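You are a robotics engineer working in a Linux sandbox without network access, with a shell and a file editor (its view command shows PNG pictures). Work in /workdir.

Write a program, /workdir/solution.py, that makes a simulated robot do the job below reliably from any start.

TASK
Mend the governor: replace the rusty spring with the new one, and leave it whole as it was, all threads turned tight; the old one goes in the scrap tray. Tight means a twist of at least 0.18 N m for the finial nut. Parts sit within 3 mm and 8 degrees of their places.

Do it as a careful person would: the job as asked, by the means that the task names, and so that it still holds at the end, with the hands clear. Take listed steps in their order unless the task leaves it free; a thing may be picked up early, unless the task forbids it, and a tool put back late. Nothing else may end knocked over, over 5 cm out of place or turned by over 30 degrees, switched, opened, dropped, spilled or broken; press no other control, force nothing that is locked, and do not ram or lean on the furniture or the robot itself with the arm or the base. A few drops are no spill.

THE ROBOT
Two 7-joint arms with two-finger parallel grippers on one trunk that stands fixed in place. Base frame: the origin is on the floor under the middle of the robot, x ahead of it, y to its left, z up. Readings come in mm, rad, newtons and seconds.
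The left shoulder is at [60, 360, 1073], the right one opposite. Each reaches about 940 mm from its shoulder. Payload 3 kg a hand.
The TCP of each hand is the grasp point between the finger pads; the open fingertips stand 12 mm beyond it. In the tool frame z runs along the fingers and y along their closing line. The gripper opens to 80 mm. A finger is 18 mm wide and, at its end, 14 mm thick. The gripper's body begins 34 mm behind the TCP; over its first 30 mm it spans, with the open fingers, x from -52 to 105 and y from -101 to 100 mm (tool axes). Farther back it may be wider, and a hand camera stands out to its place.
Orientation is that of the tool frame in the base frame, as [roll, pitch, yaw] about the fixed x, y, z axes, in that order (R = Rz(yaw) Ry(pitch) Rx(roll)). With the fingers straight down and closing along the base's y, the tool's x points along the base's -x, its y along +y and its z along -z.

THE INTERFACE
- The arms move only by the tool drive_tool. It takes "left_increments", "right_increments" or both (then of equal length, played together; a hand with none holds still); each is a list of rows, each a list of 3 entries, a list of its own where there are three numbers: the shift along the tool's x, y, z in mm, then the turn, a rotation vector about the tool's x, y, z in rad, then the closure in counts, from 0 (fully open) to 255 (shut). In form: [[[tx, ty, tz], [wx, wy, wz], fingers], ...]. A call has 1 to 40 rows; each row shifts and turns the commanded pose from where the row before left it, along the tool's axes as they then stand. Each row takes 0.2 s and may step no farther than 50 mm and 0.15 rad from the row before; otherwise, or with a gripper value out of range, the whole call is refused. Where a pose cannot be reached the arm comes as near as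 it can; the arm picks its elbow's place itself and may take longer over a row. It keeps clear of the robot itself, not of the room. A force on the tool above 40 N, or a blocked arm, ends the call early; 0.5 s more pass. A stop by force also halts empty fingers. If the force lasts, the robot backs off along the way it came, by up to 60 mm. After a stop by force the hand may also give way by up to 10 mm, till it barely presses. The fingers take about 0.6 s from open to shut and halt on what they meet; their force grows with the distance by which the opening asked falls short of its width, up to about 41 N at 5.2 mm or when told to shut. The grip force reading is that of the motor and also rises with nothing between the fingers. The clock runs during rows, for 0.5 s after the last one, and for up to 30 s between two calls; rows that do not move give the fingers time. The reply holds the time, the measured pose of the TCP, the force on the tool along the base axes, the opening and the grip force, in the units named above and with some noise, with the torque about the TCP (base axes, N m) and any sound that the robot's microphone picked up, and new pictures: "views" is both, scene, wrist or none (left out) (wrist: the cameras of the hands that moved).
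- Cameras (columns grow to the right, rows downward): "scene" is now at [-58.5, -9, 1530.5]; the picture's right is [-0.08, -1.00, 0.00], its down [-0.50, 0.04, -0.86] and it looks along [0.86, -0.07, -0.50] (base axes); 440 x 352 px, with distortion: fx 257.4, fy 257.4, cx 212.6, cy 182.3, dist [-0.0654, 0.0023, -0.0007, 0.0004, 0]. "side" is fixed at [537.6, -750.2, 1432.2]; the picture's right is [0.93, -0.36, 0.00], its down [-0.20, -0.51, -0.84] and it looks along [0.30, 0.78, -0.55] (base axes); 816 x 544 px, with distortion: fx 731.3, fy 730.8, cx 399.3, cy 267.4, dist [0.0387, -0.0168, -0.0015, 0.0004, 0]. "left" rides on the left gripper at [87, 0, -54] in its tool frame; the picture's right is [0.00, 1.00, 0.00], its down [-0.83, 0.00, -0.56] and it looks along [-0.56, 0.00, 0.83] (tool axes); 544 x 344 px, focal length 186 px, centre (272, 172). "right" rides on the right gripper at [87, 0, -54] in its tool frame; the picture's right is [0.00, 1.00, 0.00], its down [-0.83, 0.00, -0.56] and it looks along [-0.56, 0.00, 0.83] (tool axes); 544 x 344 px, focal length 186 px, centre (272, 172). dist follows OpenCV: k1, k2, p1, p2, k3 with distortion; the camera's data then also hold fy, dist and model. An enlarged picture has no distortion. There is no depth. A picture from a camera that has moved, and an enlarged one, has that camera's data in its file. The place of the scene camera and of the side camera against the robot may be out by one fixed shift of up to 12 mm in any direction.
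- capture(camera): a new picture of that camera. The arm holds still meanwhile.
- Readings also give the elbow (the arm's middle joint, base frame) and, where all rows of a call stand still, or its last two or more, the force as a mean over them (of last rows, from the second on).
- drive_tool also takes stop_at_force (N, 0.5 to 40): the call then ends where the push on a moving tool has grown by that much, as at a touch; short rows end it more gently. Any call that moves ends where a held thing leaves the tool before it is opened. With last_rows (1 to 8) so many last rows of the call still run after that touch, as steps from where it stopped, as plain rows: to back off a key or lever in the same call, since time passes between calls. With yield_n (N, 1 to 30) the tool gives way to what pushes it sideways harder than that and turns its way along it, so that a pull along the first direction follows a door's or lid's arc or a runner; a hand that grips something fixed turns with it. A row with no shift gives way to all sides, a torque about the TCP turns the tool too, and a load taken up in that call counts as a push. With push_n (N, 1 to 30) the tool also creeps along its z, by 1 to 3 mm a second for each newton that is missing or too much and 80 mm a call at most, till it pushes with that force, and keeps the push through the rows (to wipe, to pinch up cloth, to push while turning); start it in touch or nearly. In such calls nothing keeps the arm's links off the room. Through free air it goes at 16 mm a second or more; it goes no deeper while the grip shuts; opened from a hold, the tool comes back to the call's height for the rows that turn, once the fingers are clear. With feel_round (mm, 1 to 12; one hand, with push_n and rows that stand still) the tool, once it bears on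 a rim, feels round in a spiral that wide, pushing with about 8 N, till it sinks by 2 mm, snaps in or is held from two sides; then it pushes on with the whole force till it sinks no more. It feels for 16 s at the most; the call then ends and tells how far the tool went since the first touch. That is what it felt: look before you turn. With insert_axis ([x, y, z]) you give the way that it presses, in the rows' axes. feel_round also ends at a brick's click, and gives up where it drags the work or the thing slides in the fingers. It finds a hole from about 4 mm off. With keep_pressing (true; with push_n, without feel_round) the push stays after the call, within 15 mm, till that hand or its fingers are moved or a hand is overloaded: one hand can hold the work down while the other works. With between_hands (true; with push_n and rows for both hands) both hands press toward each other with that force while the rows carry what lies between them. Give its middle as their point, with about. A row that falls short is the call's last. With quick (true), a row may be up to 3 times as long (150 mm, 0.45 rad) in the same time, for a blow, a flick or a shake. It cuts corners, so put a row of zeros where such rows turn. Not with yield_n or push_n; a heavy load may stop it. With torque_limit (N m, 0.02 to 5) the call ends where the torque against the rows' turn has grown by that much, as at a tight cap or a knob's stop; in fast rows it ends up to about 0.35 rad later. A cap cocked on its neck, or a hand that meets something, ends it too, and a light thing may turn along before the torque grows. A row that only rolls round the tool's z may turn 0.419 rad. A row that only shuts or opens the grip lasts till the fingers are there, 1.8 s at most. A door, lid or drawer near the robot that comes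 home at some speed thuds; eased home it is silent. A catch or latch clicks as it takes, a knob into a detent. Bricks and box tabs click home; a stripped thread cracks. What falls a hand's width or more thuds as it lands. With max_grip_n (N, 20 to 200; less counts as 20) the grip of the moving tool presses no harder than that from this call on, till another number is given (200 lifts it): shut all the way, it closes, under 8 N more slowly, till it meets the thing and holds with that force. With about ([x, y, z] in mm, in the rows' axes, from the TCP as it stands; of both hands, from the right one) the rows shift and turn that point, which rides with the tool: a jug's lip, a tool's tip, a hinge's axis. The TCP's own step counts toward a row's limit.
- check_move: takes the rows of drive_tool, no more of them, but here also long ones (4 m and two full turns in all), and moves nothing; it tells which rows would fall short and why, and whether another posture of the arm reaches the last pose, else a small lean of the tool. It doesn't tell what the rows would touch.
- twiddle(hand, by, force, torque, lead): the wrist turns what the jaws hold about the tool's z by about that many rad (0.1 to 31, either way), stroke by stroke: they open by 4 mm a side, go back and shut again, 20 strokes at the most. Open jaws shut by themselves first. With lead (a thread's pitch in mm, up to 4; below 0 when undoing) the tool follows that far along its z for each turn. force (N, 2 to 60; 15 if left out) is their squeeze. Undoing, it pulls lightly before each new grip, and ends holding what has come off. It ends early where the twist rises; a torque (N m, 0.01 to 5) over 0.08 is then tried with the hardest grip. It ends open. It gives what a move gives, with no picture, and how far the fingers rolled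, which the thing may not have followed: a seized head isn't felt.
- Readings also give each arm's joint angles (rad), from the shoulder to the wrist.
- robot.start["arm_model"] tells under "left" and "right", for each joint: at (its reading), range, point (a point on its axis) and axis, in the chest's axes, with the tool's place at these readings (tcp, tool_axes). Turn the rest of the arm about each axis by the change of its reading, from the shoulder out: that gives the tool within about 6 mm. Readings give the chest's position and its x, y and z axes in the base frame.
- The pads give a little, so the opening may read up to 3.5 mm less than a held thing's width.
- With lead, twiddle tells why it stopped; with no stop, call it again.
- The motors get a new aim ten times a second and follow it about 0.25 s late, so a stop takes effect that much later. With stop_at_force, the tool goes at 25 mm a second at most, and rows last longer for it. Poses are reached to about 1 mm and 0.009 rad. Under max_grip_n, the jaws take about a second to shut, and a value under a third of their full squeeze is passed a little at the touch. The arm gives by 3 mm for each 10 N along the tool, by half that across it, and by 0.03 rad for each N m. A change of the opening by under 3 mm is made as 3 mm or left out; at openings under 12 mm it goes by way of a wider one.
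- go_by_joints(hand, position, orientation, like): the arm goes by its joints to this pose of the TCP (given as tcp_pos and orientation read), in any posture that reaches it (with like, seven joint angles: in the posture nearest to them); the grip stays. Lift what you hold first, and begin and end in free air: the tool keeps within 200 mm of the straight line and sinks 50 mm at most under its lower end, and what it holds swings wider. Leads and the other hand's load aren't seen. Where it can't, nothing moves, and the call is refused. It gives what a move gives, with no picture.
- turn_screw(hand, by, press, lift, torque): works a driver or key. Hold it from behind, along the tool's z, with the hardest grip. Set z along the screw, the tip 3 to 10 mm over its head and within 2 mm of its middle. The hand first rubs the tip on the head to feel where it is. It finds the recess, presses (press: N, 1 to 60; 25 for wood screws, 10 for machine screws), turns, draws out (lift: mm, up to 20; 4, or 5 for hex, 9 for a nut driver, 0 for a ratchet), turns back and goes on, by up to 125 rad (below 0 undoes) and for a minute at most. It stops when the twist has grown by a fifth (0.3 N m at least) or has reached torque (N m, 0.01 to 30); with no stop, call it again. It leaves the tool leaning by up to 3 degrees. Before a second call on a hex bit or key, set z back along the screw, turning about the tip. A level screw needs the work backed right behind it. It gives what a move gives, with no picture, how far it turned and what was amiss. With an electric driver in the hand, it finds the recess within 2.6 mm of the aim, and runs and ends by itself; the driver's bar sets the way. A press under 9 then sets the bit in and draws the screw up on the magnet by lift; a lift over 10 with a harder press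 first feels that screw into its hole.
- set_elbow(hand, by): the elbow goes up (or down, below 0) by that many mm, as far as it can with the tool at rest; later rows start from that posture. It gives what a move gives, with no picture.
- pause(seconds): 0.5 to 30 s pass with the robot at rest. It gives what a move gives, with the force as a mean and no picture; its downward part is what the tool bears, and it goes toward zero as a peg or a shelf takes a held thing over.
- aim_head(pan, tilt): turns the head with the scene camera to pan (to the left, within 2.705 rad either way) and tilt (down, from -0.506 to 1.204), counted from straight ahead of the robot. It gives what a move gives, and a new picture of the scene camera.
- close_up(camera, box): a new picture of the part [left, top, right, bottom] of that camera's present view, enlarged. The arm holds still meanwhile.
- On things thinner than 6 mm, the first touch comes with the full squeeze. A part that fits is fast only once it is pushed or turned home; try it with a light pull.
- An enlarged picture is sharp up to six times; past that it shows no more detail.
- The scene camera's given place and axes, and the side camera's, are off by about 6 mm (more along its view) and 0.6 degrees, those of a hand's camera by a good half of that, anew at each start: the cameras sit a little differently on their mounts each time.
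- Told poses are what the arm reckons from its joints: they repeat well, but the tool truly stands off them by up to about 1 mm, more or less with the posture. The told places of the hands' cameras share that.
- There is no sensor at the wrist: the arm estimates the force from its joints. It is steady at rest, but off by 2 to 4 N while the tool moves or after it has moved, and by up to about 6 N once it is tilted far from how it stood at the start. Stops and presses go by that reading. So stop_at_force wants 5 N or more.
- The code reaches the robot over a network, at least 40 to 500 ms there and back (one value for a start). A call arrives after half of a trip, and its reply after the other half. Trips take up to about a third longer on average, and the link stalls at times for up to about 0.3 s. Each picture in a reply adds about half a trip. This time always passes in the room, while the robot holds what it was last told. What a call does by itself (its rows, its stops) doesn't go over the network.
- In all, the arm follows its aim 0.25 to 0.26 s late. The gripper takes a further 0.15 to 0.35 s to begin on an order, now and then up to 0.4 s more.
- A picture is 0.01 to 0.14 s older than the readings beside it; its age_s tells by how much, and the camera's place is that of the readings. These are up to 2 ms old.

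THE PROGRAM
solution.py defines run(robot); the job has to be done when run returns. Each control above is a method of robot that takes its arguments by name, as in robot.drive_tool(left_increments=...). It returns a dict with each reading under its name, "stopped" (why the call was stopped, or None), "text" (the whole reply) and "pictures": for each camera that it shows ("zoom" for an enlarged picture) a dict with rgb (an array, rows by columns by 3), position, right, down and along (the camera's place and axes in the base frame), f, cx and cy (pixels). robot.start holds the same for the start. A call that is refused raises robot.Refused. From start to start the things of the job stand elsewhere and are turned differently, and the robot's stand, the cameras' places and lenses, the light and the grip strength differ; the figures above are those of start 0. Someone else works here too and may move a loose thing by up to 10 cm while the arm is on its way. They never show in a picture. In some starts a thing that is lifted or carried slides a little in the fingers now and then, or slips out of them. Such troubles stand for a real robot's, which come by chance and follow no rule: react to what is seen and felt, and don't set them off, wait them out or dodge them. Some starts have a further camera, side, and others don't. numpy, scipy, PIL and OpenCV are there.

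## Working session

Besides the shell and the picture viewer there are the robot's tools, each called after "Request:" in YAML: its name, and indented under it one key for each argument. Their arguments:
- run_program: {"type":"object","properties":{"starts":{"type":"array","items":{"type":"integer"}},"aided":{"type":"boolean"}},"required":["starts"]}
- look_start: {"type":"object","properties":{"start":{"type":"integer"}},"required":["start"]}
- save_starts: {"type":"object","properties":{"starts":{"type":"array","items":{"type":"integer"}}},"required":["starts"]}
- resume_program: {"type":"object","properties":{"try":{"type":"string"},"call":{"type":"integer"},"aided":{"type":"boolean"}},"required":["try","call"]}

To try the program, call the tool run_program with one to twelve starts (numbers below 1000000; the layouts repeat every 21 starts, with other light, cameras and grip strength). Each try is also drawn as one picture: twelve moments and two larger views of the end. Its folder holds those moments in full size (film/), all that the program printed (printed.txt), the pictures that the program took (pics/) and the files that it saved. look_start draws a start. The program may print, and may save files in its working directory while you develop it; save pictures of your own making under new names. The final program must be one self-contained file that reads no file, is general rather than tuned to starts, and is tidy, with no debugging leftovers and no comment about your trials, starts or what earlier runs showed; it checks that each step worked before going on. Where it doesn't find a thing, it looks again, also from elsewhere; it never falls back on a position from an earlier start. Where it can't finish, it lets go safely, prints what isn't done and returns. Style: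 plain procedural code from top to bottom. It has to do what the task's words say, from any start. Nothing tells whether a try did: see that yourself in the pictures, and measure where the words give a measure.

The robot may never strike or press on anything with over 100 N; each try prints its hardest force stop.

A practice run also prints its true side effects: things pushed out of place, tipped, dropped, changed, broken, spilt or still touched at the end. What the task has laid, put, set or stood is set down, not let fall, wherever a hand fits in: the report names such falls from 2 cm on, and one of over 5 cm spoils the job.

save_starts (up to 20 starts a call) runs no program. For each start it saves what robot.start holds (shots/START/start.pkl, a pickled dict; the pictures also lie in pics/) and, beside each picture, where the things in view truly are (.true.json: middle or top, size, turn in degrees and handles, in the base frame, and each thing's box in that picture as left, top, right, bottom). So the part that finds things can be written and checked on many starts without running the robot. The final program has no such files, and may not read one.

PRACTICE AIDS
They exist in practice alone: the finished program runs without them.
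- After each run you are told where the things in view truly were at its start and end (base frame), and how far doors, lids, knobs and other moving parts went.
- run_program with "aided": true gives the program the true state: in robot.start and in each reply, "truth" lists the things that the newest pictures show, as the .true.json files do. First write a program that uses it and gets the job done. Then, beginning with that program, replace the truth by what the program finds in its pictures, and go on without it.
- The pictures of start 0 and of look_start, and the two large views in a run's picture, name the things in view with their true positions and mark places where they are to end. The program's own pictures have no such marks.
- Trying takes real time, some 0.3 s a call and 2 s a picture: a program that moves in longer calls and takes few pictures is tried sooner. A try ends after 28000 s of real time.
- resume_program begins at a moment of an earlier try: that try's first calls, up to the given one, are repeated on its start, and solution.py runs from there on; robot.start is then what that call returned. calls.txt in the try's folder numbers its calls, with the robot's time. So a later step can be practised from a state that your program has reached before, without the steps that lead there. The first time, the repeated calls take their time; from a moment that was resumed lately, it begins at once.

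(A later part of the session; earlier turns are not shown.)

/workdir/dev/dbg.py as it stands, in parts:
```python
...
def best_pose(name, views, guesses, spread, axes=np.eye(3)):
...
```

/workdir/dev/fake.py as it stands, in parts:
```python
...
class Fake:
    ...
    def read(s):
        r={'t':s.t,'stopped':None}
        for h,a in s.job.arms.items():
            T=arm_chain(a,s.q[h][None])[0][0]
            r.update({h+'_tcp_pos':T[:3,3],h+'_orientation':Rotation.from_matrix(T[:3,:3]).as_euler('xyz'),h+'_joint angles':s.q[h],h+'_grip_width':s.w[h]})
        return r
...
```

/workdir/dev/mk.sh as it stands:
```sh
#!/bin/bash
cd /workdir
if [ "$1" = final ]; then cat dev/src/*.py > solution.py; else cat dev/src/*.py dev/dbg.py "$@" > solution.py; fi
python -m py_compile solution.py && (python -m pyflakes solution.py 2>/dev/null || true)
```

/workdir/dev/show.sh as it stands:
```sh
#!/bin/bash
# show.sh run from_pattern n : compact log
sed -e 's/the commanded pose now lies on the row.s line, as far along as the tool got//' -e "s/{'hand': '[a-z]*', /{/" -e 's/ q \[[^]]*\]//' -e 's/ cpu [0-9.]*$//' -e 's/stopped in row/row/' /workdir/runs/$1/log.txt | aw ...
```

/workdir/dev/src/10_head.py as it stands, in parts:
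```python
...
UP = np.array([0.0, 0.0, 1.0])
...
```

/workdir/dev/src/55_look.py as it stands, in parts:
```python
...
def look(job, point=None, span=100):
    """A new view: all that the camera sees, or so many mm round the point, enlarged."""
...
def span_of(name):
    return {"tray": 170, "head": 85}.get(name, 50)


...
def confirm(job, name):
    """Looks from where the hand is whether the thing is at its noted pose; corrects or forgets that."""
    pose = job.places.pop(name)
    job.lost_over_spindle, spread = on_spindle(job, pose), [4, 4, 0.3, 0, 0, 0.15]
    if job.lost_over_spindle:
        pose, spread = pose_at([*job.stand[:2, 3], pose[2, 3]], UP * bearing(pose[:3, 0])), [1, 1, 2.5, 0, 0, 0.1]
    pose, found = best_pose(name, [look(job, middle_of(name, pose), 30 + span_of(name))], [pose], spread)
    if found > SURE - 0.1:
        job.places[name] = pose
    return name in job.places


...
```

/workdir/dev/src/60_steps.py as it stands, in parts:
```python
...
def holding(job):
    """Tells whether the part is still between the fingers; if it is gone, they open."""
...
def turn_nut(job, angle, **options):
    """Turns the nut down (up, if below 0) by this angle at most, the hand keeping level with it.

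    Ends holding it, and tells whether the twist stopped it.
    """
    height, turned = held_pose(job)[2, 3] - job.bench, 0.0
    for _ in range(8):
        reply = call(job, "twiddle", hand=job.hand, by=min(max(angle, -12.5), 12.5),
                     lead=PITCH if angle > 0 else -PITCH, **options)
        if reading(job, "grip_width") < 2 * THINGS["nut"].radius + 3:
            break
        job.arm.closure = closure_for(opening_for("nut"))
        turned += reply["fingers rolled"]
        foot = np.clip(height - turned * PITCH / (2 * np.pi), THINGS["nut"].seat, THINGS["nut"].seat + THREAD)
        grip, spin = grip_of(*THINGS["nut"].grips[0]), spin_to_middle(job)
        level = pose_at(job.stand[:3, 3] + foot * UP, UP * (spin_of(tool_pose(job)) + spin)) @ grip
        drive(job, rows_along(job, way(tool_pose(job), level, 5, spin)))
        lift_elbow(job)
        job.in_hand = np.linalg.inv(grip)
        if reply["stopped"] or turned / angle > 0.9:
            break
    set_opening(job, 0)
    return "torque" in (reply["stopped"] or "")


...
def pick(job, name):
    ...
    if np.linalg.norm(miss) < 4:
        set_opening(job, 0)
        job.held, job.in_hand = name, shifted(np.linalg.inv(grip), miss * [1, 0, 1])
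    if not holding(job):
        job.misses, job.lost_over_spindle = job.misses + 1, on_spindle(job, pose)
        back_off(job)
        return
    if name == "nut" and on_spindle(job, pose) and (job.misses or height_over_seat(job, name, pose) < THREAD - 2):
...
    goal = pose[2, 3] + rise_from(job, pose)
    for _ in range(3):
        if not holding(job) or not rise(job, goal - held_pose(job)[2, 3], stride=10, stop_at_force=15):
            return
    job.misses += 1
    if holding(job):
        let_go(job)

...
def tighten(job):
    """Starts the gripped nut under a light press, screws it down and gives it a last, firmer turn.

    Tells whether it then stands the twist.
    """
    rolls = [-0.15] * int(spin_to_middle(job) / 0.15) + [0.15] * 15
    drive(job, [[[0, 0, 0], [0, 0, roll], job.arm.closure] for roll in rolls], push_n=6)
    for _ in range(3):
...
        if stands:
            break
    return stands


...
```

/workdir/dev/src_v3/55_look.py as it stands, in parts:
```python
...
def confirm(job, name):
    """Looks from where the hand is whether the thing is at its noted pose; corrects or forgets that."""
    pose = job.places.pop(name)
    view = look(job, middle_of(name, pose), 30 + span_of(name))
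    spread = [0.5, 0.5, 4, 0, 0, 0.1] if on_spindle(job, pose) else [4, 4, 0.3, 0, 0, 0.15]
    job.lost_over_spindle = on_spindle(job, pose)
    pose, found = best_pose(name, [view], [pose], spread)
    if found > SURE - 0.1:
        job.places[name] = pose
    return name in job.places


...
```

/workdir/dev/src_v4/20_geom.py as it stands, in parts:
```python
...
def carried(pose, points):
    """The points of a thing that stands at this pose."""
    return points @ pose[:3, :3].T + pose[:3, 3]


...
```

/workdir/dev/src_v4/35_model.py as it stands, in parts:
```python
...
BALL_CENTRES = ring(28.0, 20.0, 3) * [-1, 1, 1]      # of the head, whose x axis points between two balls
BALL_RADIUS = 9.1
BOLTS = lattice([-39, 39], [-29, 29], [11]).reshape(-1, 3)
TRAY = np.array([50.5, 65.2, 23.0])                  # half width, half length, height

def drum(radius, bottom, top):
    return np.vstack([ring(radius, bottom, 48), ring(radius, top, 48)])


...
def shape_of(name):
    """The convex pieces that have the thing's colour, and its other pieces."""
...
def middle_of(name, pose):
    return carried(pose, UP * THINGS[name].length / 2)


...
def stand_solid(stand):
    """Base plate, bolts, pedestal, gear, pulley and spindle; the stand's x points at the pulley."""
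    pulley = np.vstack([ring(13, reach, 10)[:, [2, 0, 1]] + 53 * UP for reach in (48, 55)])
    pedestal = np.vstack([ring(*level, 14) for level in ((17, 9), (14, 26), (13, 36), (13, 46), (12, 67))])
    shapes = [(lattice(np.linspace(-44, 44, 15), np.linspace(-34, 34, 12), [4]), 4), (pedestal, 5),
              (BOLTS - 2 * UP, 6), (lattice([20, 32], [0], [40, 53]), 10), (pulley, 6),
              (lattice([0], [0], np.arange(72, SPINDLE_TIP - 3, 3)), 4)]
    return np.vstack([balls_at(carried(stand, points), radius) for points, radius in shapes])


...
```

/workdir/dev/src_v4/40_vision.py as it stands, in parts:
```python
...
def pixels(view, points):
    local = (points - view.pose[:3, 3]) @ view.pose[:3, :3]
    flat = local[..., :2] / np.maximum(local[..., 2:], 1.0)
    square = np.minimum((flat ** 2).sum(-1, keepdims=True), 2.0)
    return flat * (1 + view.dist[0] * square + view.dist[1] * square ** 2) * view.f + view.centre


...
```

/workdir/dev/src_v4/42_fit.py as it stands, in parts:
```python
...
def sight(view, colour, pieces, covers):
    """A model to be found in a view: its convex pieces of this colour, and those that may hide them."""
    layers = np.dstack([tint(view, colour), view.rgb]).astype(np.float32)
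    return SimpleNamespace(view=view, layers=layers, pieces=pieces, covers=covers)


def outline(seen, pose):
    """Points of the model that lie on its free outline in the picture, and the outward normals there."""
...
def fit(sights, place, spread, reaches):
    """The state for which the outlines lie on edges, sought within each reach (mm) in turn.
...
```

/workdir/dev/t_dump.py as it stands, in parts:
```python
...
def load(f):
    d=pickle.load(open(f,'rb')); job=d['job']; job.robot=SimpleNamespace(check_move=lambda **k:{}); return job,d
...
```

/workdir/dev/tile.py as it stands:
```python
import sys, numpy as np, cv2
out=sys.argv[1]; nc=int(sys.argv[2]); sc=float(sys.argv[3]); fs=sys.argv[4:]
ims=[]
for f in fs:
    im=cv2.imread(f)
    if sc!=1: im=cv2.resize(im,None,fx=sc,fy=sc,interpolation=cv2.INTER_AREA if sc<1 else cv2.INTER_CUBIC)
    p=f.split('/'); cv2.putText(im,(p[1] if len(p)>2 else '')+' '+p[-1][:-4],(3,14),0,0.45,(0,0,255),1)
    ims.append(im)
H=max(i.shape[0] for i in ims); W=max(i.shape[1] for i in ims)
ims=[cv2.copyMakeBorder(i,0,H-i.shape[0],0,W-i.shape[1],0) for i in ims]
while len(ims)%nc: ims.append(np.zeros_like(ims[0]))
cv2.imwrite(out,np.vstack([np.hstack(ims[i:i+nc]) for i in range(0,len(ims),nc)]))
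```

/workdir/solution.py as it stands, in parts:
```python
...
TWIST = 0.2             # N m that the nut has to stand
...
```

Request:
resume_program:
  try: "057_start58"
  call: 258
  aided: true

```text
start 58: the program ran to its end; ended at 945 s after 25 calls; force stops 0; side effects: none; picture: runs/058_start58/film.png
truly, at the start (base frame, mm): spring middle [638.0, -60.0, 751.0], turned -48.0 degrees; governor sleeve middle [750.0, 95.0, 850.0], turned -90.0 degrees; three-ball governor head middle [755.0, 95.0, 886.0], turned -90.0 degrees; finial nut middle [750.0, 95.0, 925.0], turned -90.0 degrees; rusty spring middle [750.0, 95.0, 826.0], turned -90.0 degrees; scrap tray top [620.0, 95.0, 744.0], turned -7.0 degrees; pressure gauge middle [600.0, 364.0, 749.0], turned -82.0 degrees; peg board middle [768.0, -39.0, 750.0], turned -101.0 degrees; scrap tray middle [620.0, 95.0, 752.0], turned -7.0 degrees; steam whistle middle [691.0, 363.0, 749.0], turned -100.0 degrees
truly, at the end (base frame, mm): spring middle [750.0, 95.0, 826.0], turned 68.0 degrees; governor sleeve middle [750.0, 94.0, 850.0], turned 39.0 degrees; three-ball governor head middle [756.0, 94.0, 886.0], turned -91.0 degrees; finial nut middle [750.0, 95.0, 925.0], turned -134.0 degrees; rusty spring middle [615.0, 93.0, 758.0], turned -91.0 degrees; scrap tray top [620.0, 95.0, 744.0], turned -7.0 degrees; scrap tray middle [620.0, 95.0, 752.0], turned -7.0 degrees; peg board middle [768.0, -39.0, 750.0], turned -101.0 degrees; leaflet middle [1017.0, 100.0, 873.0], turned -92.0 degrees; red handwheel middle [775.0, 360.0, 749.0], turned -90.0 degrees; steam whistle middle [691.0, 363.0, 749.0], turned -100.0 degrees; bronze injector middle [854.0, 363.0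, 749.0], turned -78.0 degrees; pressure gauge middle [600.0, 364.0, 749.0], turned -82.0 degrees; brown card box right side middle [720.0, 452.0, 741.0], turned to 0.0 degrees (shut 90.0, open 0.0); brown card box right back ear middle [808.0, 452.0, 741.0], turned to 0.0 degrees (shut 90.0, open 0.0); brown card box right front ear middle [630.0, 452.0, 741.0], turned to -0.0 degrees (shut 90.0, open 0.0)
truly, parts that move: brown card box right side turns from 90 (shut) to 0 (open) degrees: 0 at the start, 0 to 0 on the way, 0 at the end; brown card box right front ear turns from 90 (shut) to 0 (open) degrees: -0 at the start, -0 to -0 on the way, -0 at the end; brown card box right back ear turns from 90 (shut) to 0 (open) degrees: 0 at the start, 0 to 0 on the way, 0 at the end; brown card box front wall turns from 90 (shut) to 0 (open) degrees: -0 at the start, -0 to -0 on the way, -0 at the end; brown card box right lid wing turns from 90 (shut) to 0 (open) degrees: 0 at the start, 0 to 0 on the way, 0 at the end
(-127.0, -90.0)
60 0.18 (-130.0, -90.0) [749.8  94.1 926.6] -0.82 fingers rolled: 0.0 strokes: 2 stopped: the twist at the wrist rose to the torque asked fo
60 0.2 (-132.0, -90.0) [750.   93.6 926.5] -0.87 fingers rolled: 0.017 strokes: 2 stopped: the twist at the wrist rose to the torque asked 
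60 0.22 (-132.0, -90.0) [750.   93.4 926.5] -0.89 fingers rolled: 0.017 strokes: 2 stopped: the twist at the wrist rose to the torque asked 
60 0.25 (-132.0, -90.0) [750.   93.4 926.5] -0.9 fingers rolled: 0.017 strokes: 2 stopped: the twist at the wrist rose to the torque asked 
60 0.2 (-132.0, -91.0) [750.   93.3 926.5] -0.91 fingers rolled: 0.0 strokes: 2 stopped: the twist at the wrist rose to the torque asked fo
60 0.3 (-133.0, -91.0) [750.   93.1 926.5] -0.94 fingers rolled: 0.017 strokes: 2 stopped: the twist at the wrist rose to the torque asked 
60 0.2 (-133.0, -91.0) [749.8  92.8 926.7] -0.95 fingers rolled: 0.017 strokes: 2 stopped: the twist at the wrist rose to the torque asked 
60 0.25 (-133.0, -91.0) [749.8  92.6 926.7] -0.96 fingers rolled: 0.017 strokes: 2 stopped: the twist at the wrist rose to the torque asked 
60 0.4 (-134.0, -92.0) [748.8  92.7 927. ] -1.52 fingers rolled: 0.593 strokes: 1
22 0.2 (-134.0, -92.0) [748.3  92.5 926.8] -1.66 fingers rolled: 0.017 strokes: 2 stopped: the twist at the wrist rose to the torque asked 
22 0.2 (-134.0, -92.0) [747.9  92.9 926.7] -1.93 fingers rolled: 0.297 strokes: 1
60 0.2 (-134.0, -91.0) [748.   93.2 926.8] -2.01 fingers rolled: 0.017 strokes: 2 stopped: the twist at the wrist rose to the torque asked
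```

```bash
cd /workdir && python - <<'EOF'
def sub(f,a,b):
    s=open(f).read(); assert s.count(a)==1,(f,a,s.count(a)); open(f,'w').write(s.replace(a,b))
S='dev/src/60_steps.py'
sub(S,'''by=min(max(angle, -12.5), 12.5), force=22,
''','''by=min(max(angle, -12.5), 12.5),
''')
sub(S,'turn_nut(job, -65)','turn_nut(job, -65, force=22)')
sub(S,'''        for angle, torque in ((52, TWIST), (0.6, 1.25 * TWIST), (0.3, TWIST)):
            stands = holding(job) and turn_nut(job, angle, torque=torque)
''','''        for angle, force, torque in ((52, 22, TWIST), (0.6, 60, 1.4 * TWIST), (0.3, 60, TWIST)):
            stands = holding(job) and turn_nut(job, angle, force=force, torque=torque)
''')
EOF
dev/mk.sh; sed -n '/^def turn_nut/,/^def nudge/p' solution.py; dev/show.sh 057_start63 0 440 170 | grep -vE ' fit|set_elbow|lower|drive_tool' | sed -n '40,110p'
```

```text
def turn_nut(job, angle, **options):
    """Turns the nut down (up, if below 0) by this angle at most, the hand keeping level with it.

    Ends holding it, and tells whether the twist stopped it.
    """
    height, turned = held_pose(job)[2, 3] - job.bench, 0.0
    for _ in range(8):
        reply = call(job, "twiddle", hand=job.hand, by=min(max(angle, -12.5), 12.5),
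                     lead=PITCH if angle > 0 else -PITCH, **options)
        if reading(job, "grip_width") < 2 * THINGS["nut"].radius + 3:
            break
        job.arm.closure = closure_for(opening_for("nut"))
        turned += reply["fingers rolled"]
        foot = np.clip(height - turned * PITCH / (2 * np.pi), THINGS["nut"].seat, THINGS["nut"].seat + THREAD)
        grip, spin = grip_of(*THINGS["nut"].grips[0]), spin_to_middle(job)
        level = pose_at(job.stand[:3, 3] + foot * UP, UP * (spin_of(tool_pose(job)) + spin)) @ grip
        drive(job, rows_along(job, way(tool_pose(job), level, 5, spin)))
        lift_elbow(job)
        job.in_hand = np.linalg.inv(grip)
        if reply["stopped"] or turned / angle > 0.9:
            break
    set_opening(job, 0)
    return "torque" in (reply["stopped"] or "")


def nudge(job, name):
 513.3 #176    pick new spring
 524.5 #182      = pick held None tcp [ 865.9 -203.4  801.6] tilt 10 head -178 w 37.0 g 0.1
 524.5 #182    find new spring
 557.2 #205    pick new spring
 567.7 #211      = pick held None tcp [ 866.1 -204.7  800.9] tilt 10 head -177 w 37.0 g 0.0
 567.7 #211    find new spring
 597.2 #232    pick new spring
 598.6 #233        travel failed to [ 865.2 -203.1  801.8] dump 2 tcp [ 803.3 -215.7  843.8] tilt 0 head 60 w 37.0 g 0.0
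 619.1 #243      = pick held new spring tcp [ 864.5 -202.7  786.5] tilt 8 head 165 w 21.1 g 37.1
 619.1 #243    set_down
 619.1 #243      carry
 631.0 #248        = carry goal [612.5 -64.3 749.9] tcp [620.7 -63.1 787.5] tilt 8 head 162 w 21.1 g 37.5
 637.0 #251    find new spring
 662.5 #271    pick new spring
 676.1 #280      = pick held new spring tcp [623.8 -61.6 786.4] tilt 0 head 161 w 21.1 g 37.4
 676.1 #280    put_on_spindle new spring
 676.1 #280      carry
 687.8 #286        = carry goal [ 800.  -154.3  811.1] tcp [ 795.1 -151.5  954.7] tilt 90 head -30 w 21.1 g 37.1
 700.6 #291  bring sleeve spindle
 700.6 #291    pick sleeve
 716.7 #302      = pick held sleeve tcp [ 637.1 -232.3  789.5] tilt 48 head -11 w 25.1 g 36.7
 716.7 #302    put_on_spindle sleeve
 716.7 #302      carry
 723.2 #307        = carry goal [ 800.  -154.3  839.1] tcp [ 801.5 -154.3  955.6] tilt 49 head -60 w 25.1 g 37.2
 739.6 #314  bring head spindle
 739.6 #314    pick head
 750.4 #323      = pick held head tcp [ 660.6 -136.5  821.9] tilt 1 head -60 w 23.2 g 37.1
 750.4 #323    put_on_spindle head
 750.4 #323      carry
 755.8 #328        = carry goal [ 800.  -154.3  859.1] tcp [ 799.8 -154.9  988.3] tilt 1 head -60 w 23.2 g 37.0
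 764.7 #332  bring nut spindle
 764.7 #332    pick nut
 778.8 #341      = pick held nut tcp [ 709.2 -220.6  782.7] tilt 0 head -151 w 26.0 g 37.1
 778.8 #341    put_on_spindle nut
 778.8 #341      carry
 781.5 #343          travel failed to [ 800.1 -154.1  949.3] dump 3 tcp [ 709.5 -220.2  899.5] tilt 0 head -151 w 0.0 g 28.2
 782.7 #344        = carry None tcp [ 709.5 -220.2  899.5] tilt 0 head -151 w 40.0 g 0.0
 782.7 #344    find nut
 807.4 #364    pick nut
 821.3 #373      = pick held nut tcp [ 726.7 -204.6  784. ] tilt 8 head -150 w 25.9 g 36.9
 821.3 #373    set_down
 821.3 #373      carry
 827.0 #378        = carry goal [ 673.9 -232.3  739.2] tcp [ 672.  -233.4  784. ] tilt 8 head -151 w 25.9 g 37.2
 832.7 #381    find nut
 856.8 #400    pick nut
 868.4 #409      = pick held nut tcp [ 673.  -231.4  782.6] tilt 0 head -109 w 26.0 g 37.4
 868.4 #409    put_on_spindle nut
 868.4 #409      carry
 874.1 #414        = carry goal [ 800.  -154.3  911.1] tcp [ 800.  -154.1  948.2] tilt 1 head -90 w 26.0 g 37.3
 876.2 #415      tighten
 930.8 #417          > twiddle {'by': 12.5, 'force': 22, 'lead': 1.25, 'torque': 0.2} tcp [ 800.  -155.8  928.8] w 41.2 F [-0.8 -1.7 -0.6] | fingers rolled: 12.497 stroke
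 986.7 #419          > twiddle {'by': 12.5, 'force': 22, 'lead': 1.25, 'torque': 0.2} tcp [ 799.7 -155.4  927.9] w 41.0 F [-1.5 -3.2  0.5] | fingers rolled: 12.497 stroke
1037.4 #421          > twiddle {'by': 12.5, 'force': 22, 'lead': 1.25, 'torque': 0.2} tcp [ 799.7 -155.4  924.6] w 41.2 F [-0.4 -0.9 -0.5] | fingers rolled: 10.263 stroke
1053.2 #424          > twiddle {'by': 0.6, 'force': 22, 'lead': 1.25, 'torque': 0.25} tcp [ 800.7 -154.7  925. ] w 41.2 F [-0.2 -0.9  1. ] | fingers rolled: 0.593 strokes
1068.0 #427          > twiddle {'by': 0.3, 'force': 22, 'lead': 1.25, 'torque': 0.2} tcp [ 799.7 -155.4  925. ] w 41.2 F [-1.1 -1.9  0.6] | fingers rolled: 0.017 strokes:
1070.1 #429        = tighten True
```

```bash
cd /workdir && dev/show.sh 057_start63 150 245 190 | grep -vE 'set_elbow'; dev/show.sh 057_start56 110 230 170 | grep -vE 'set_elbow|lower|drive_tool'
```

```text
 484.7 #156      = pick held None tcp [ 862.2 -112.4  802.8] tilt 26 head 90 w 0.0 g 25.7
 484.7 #156    find new spring
 513.3 #176        fit18 new spring found 0.88 mid [ 871.2 -203.5  749.5] tilt 90.0 moved [-0.7 -1.2 -5.1] | err [ 0.2  0.5 -1.5] true tilt 90 yaw 93.0
 513.3 #176        fit19 new spring found 0.86 mid [ 871.1 -203.5  749.9] tilt 90.0 moved [-0.1 -0.   0. ] | err [ 0.1  0.5 -1.1] true tilt 90 yaw 93.0
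 513.3 #176        fit20 new spring found 0.86 mid [ 871.1 -203.5  749.5] tilt 92.1 moved [-0.1  0.   0. ] | err [ 0.1  0.5 -1.5] true tilt 90 yaw 93.0
 513.3 #176    pick new spring
 524.5 #182        fit21 new spring found 0.35 mid [ 871.8 -203.5  749.9] tilt 90.0 moved [0.7 0.  0. ] | err [ 0.8  0.5 -1.1] true tilt 90 yaw 93.0
 524.5 #182      = pick held None tcp [ 865.9 -203.4  801.6] tilt 10 head -178 w 37.0 g 0.1
 524.5 #182    find new spring
 557.2 #205        fit22 new spring found 0.76 mid [ 871.3 -203.5  748.7] tilt 90.0 moved [ 2.4 -1.3 -5.9] | err [ 0.3  0.5 -2.3] true tilt 90 yaw 93.0
 557.2 #205        fit23 new spring found 0.67 mid [ 871.1 -203.5  749.9] tilt 90.0 moved [-0.2  0.1  0. ] | err [ 0.1  0.5 -1.1] true tilt 90 yaw 93.0
 557.2 #205        fit24 new spring found 0.75 mid [ 871.1 -203.5  748.7] tilt 87.8 moved [-0.2  0.1 -0. ] | err [ 0.1  0.5 -2.3] true tilt 90 yaw 93.0
 557.2 #205    pick new spring
 567.7 #211        fit25 new spring found 0.31 mid [ 871.  -203.6  748.7] tilt 90.0 moved [-0.3 -0.1 -0. ] | err [ 0.   0.4 -2.3] true tilt 90 yaw 93.0
 567.7 #211      = pick held None tcp [ 866.1 -204.7  800.9] tilt 10 head -177 w 37.0 g 0.0
 567.7 #211    find new spring
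 597.2 #232        fit26 new spring found 0.87 mid [ 870.8 -202.9  750.4] tilt 90.0 moved [-1.2 -0.7 -4.2] | err [-0.2  1.1 -0.6] true tilt 90 yaw 93.0
 597.2 #232        fit27 new spring found 0.84 mid [ 870.9 -202.8  749.9] tilt 90.0 moved [0.2 0.2 0. ] | err [-0.1  1.2 -1.1] true tilt 90 yaw 93.0
 597.2 #232        fit28 new spring found 0.86 mid [ 870.8 -202.9  750.3] tilt 92.3 moved [ 0.   0.1 -0.1] | err [-0.2  1.1 -0.7] true tilt 90 yaw 93.0
 597.2 #232    pick new spring
 598.6 #233        travel failed to [ 865.2 -203.1  801.8] dump 2 tcp [ 803.3 -215.7  843.8] tilt 0 head 60 w 37.0 g 0.0
 611.9 #239        fit29 new spring found 0.78 mid [ 870.6 -203.5  749.9] tilt 90.0 moved [-0.4 -0.7  0. ] | err [-0.4  0.5 -1.1] true tilt 90 yaw 93.0
 619.1 #243      = pick held new spring tcp [ 864.5 -202.7  786.5] tilt 8 head 165 w 21.1 g 37.1
 619.1 #243    set_down
 619.1 #243      carry
 365.0 #116      = pick held None tcp [ 749.4 -105.   924.1] tilt 50 head 80 w 39.4 g 0.0
 365.0 #116    find rusty spring
 376.1 #124        fit13 rusty spring found 0.91 mid [ 749.4 -104.4  824.1] tilt 0.4 moved [-0.1 -0.1 -0.3] | err [-0.6  0.6 -1.9] true tilt 0 yaw -79.0
 376.1 #124    pick rusty spring
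 394.6 #133      = pick held rusty spring tcp [ 749.2 -104.1  960.1] tilt 50 head -69 w 21.1 g 41.0
 394.6 #133    put_in_tray rusty spring
 402.4 #139        fit14 tray found 0.99 mid [684.5  45.4 750.4] tilt 0.0 moved [0.1 0.1 0. ] | err [-0.5  0.4 -1.6] true tilt 0 yaw -90.0
 402.4 #139      set_down
 402.4 #139        carry
 409.5 #144            fit15 rusty spring found 0.94 mid [685.3  44.  789.5] tilt 11.3 moved [ 0.7 -1.2  0.2] | err [-0.7  0.  -1.5] true tilt 14 yaw -70.0
 410.6 #145          = carry goal [682.9  48.3 745.5] tcp [684.7  43.8 800. ] tilt 33 head -60 w 21.1 g 40.6
 416.7 #148    find rusty spring
 442.7 #167        fit16 rusty spring found 0.98 mid [681.3  52.6 756.8] tilt 0.0 moved [ 0.8 -2.   2.5] | err [-0.7  0.6 -1.2] true tilt 0 yaw -72.0
 442.7 #167        fit17 rusty spring found 0.52 mid [681.7  52.8 752.4] tilt 0.0 moved [0.5 0.2 0. ] | err [-0.3  0.8 -5.6] true tilt 0 yaw -72.0
 442.7 #167        fit18 rusty spring found 0.96 mid [681.4  52.6 756.6] tilt 2.3 moved [ 0.1  0.  -0.2] | err [-0.6  0.6 -1.4] true tilt 0 yaw -72.0
 442.7 #167  bring new spring spindle
 442.7 #167    pick new spring
 448.9 #172        fit19 new spring found 0.01 mid [676.9 -51.8 749.7] tilt 90.0 moved [-1.1  0.9  0. ] | err [ 47.9 -13.8  -1.3] true tilt 90 yaw -109.0
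 448.9 #172      = pick held None tcp [691.9 -53.7 800.1] tilt 10 head -4 w 37.2 g 0.0
 448.9 #172    find new spring
 474.4 #192        fit20 new spring found 0.72 mid [628.7 -37.5 749.8] tilt 90.0 moved [-0.8  0.9 -4.5] | err [-0.3  0.5 -1.2] true tilt 90 yaw -109.0
 474.4 #192        fit21 new spring found 0.72 mid [628.7 -37.5 749.7] tilt 90.0 moved [ 0. -0.  0.] | err [-0.3  0.5 -1.3] true tilt 90 yaw -109.0
 474.4 #192        fit22 new spring found 0.75 mid [628.5 -37.5 750.1] tilt 92.3 moved [-0.1  0.   0.3] | err [-0.5  0.5 -0.9] true tilt 90 yaw -109.0
 474.4 #192    pick new spring
 491.6 #197        fit23 new spring found 0.77 mid [628.  -37.9 749.7] tilt 90.0 moved [-0.7 -0.4  0. ] | err [-1.   0.1 -1.3] true tilt 90 yaw -109.0
 498.9 #201      = pick held new spring tcp [628.2 -38.3 782.5] tilt 0 head -133 w 28.1 g 41.7
 498.9 #201    set_down
 498.9 #201      carry
 507.4 #206        = carry goal [666.8 -61.7 749.7] tcp [670.9 -74.3 783.6] tilt 0 head 173 w 28.1 g 40.9
 513.5 #209    find new spring
 539.4 #230        fit24 new spring found 0.89 mid [671.5 -73.7 749.2] tilt 90.0 moved [ 0.   0.7 -5.2] | err [-0.5  0.3 -1.8] true tilt 90 yaw 173.0
 539.4 #230        fit25 new spring found 0.89 mid [671.5 -73.9 749.7] tilt 90.0 moved [-0.  -0.2  0. ] | err [-0.5  0.1 -1.3] true tilt 90 yaw 173.0
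 539.4 #230        fit26 new spring found 0.90 mid [671.5 -73.7 749.1] tilt 88.0 moved [-0.   0.  -0.1] | err [-0.5  0.3 -1.9] true tilt 90 yaw 173.0
 539.4 #230    pick new spring
```

```bash
cd /workdir && python dev/tile.py /tmp/a.png 3 0.7 runs/057_start63/fit21.jpg runs/057_start63/fit25.jpg runs/057_start63/fit29.jpg; cat > dev/t_cf.py <<'EOF'
import sys,re,pickle,glob
out=[]
for r in sorted(glob.glob('runs/04[5-9]*')+glob.glob('runs/05*')):
    try: log=open(r+'/log.txt').read()
    except: continue
    for f in glob.glob(r+'/fit*.pkl'):
        d=pickle.load(open(f,'rb'))
        if list(d['spread'])==[4,4,0.3,0,0,0.15]:
            n=int(re.findall(r'fit(\d+)',f)[0]); s=re.search(rf'fit{n} (.*)',log).group(1)
            fo=float(re.search(r'found (\S+)',s).group(1))
            if fo<0.62: out.append((fo,r[5:],n,re.sub(r'mid \[.*?\] ','',s)))
for o in sorted(out): print(o[1],o[2],o[3][:130])
EOF
python dev/t_cf.py
```

```text
045_start24 33 head found 0.00 tilt 0.1 moved [ 0. -0.  0.] | err [-60.6 -27.5  -0.7] true tilt 0 yaw 162.0
045_start39 23 sleeve found 0.00 tilt 0.4 moved [ 0.  0. -0.] | err [-25.7 -73.7   0.5] true tilt 0 yaw -113.0
048_start23 19 new spring found 0.00 tilt 0.0 moved [0. 0. 0.] | err [ 9.8 55.9 -0.3] true tilt 0 yaw 46.0
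054_start44 28 nut found 0.00 tilt 0.1 moved [0. 0. 0.] | err [16.8 83.7 -0.6] true tilt 0 yaw -105.0
054_start47 28 head found 0.00 tilt 0.1 moved [ 0. -0.  0.] | err [-53.7 -45.3  -0.1] true tilt 0 yaw 140.0
057_start58 27 nut found 0.00 tilt 0.2 moved [-0. -0.  0.] | err [-83.3 -12.   -0.1] true tilt 0 yaw -142.0
057_start61 29 nut found 0.00 tilt 0.5 moved [ 0. -0. -0.] | err [ 46.3 -28.1  -1.8] true tilt 0 yaw -107.0
057_start56 19 new spring found 0.01 tilt 90.0 moved [-1.1  0.9  0. ] | err [ 47.9 -13.8  -1.3] true tilt 90 yaw -109.0
054_start45 31 new spring found 0.10 tilt 0.1 moved [7.6 2.3 0. ] | err [ 35.4 -68.3  74. ] true tilt 90 yaw 40.0
048_start42 29 new spring found 0.20 tilt 90.0 moved [ 0.3 -0.3  0. ] | err [-0.1 -0.4  0.2] true tilt 90 yaw -87.0
048_start42 41 new spring found 0.30 tilt 90.0 moved [ 1.  -0.6  0. ] | err [ 1.  -0.6 -1.2] true tilt 90 yaw -87.0
048_start42 45 new spring found 0.31 tilt 90.0 moved [-0.2 -0.3 -0. ] | err [ 0.2 -0.5 -0.5] true tilt 90 yaw -87.0
057_start63 25 new spring found 0.31 tilt 90.0 moved [-0.3 -0.1 -0. ] | err [ 0.   0.4 -2.3] true tilt 90 yaw 93.0
048_start42 21 new spring found 0.32 tilt 90.0 moved [ 0.8 -0.3  0. ] | err [ 1.  -0.4 -1.2] true tilt 90 yaw -87.0
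048_start42 33 new spring found 0.34 tilt 90.0 moved [ 0.3 -0.4  0. ] | err [ 0.2 -0.5 -0.1] true tilt 90 yaw -87.0
057_start63 21 new spring found 0.35 tilt 90.0 moved [0.7 0.  0. ] | err [ 0.8  0.5 -1.1] true tilt 90 yaw 93.0
048_start42 25 new spring found 0.37 tilt 90.0 moved [-0.4 -0.1 -0. ] | err [-0.6 -0.1 -0.3] true tilt 90 yaw -87.0
048_start42 37 new spring found 0.40 tilt 90.0 moved [-3.  -0.9 -0. ] | err [-3.  -1.  -0.2] true tilt 90 yaw -87.0
054_start43 24 head found 0.49 tilt 0.3 moved [5.5 3.8 0. ] | err [-19.2  53.3   0.1] true tilt 0 yaw 163.0
054_start45 35 new spring found 0.54 tilt 90.0 moved [-0.4 -0.2  0. ] | err [-1.3  0.3 -1.6] true tilt 90 yaw 40.0
054_start51 27 nut found 0.56 tilt 0.1 moved [ 0.1  0.2 -0. ] | err [-1.1 -0.4 -1.7] true tilt 0 yaw 38.0
048_start42 52 new spring found 0.59 tilt 90.0 moved [ 0.1 -0.7  0. ] | err [-0.2 -0.5 -0.1] true tilt 90 yaw -80.0
054_start51 8 nut found 0.59 tilt 0.1 moved [-0.1  0.6  0. ] | err [-1.2 -0.6 -1.7] true tilt 0 yaw 38.0
```

View /tmp/a.png

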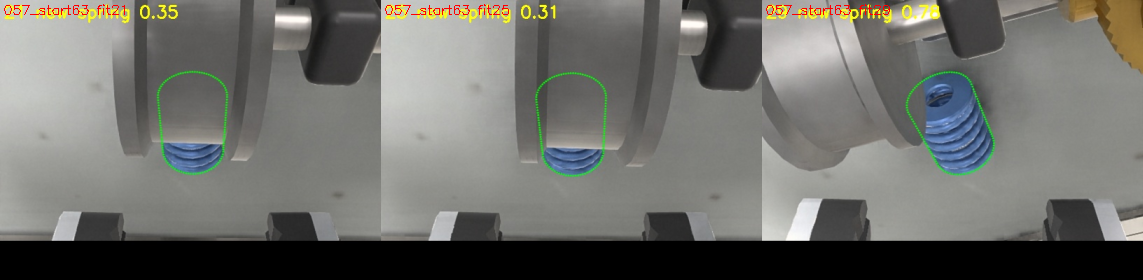

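```bash
cd /workdir && python - <<'EOF'
def sub(f,a,b):
    s=open(f).read(); assert s.count(a)==1,(f,a,s.count(a)); open(f,'w').write(s.replace(a,b))
sub('dev/src/55_look.py','''    pose, found = best_pose(name, [look(job, middle_of(name, pose), 30 + span_of(name))], [pose], spread)
''','''    view = look(job, middle_of(name, pose), 30 + span_of(name))
    if not job.lost_over_spindle:
        view.covers.append(carried(job.stand, drum(20, 42, 61)[:, [2, 0, 1]] + PULLEY_HEIGHT * UP))
    pose, found = best_pose(name, [view], [pose], spread)
''')
sub('dev/src/35_model.py',"[:, [2, 0, 1]] + 53 * UP for reach","[:, [2, 0, 1]] + PULLEY_HEIGHT * UP for reach")
sub('dev/src/35_model.py',"BALL_RADIUS = 9.1\n","BALL_RADIUS = 9.1\nPULLEY_HEIGHT = 53\n")
EOF
cat > dev/t_cf2.py <<'EOF'
exec(open('dev/off.py').read())
ims=[]
for r,n in (('057_start63',21),('057_start63',25),('057_start63',29),('048_start42',29),('048_start42',41),('048_start42',37)):
    stand=pickle.load(open(f'runs/{r}/dump01_ready.pkl','rb'))['job'].stand
    d=pickle.load(open(f'runs/{r}/fit{n}.pkl','rb')); v=d['views'][0]; v.rgb=(v.rgb/200).astype(np.float32)
    P=carried(stand, drum(20, 42, 61)[:, [2, 0, 1]] + PULLEY_HEIGHT * UP); v.covers.append(P)
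    pose,found=best_pose(d['name'],[v],d['guesses'],d['spread'])
    print(r,n,found,middle_of(d['name'],pose)-d['truth']['centre'])
    im=np.ascontiguousarray((np.clip(v.rgb,0,1)*255).astype(np.uint8)[:,:,::-1])
    pts,_=outline(sight(v,'blue',*shape_of(d['name'])),pose)
    for q in pixels(v,carried(pose,pts)): cv2.circle(im,(int(q[0]),int(q[1])),1,(0,255,0),-1)
    cv2.polylines(im,[cv2.convexHull(np.int32(pixels(v,P)))],True,(0,0,255))
    ims.append(cv2.resize(im,(400,253)))
cv2.imwrite('/tmp/a.png',np.vstack([np.hstack(ims[:3]),np.hstack(ims[3:])]))
EOF
python dev/t_cf2.py
```

```text
057_start63 21 1.0 [ 0.83  0.45 -1.12]
057_start63 25 1.0 [ 0.04  0.56 -2.32]
057_start63 29 0.9952451 [-0.36  0.5  -1.12]
048_start42 29 0.619759 [-0.11 -0.33  0.24]
048_start42 41 0.9701004 [ 1.   -0.45 -1.19]
048_start42 37 1.0 [-2.96 -0.97 -0.17]
```

View /tmp/a.png

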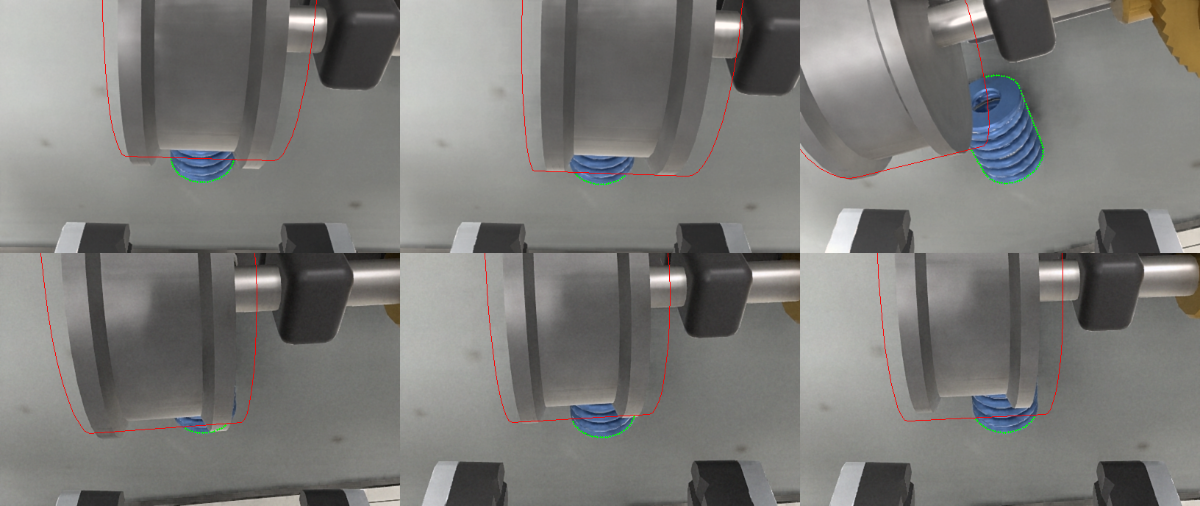

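```bash
cd /workdir && dev/mk.sh; cp -r dev/src dev/src_v5
```

```text
(no output)
```

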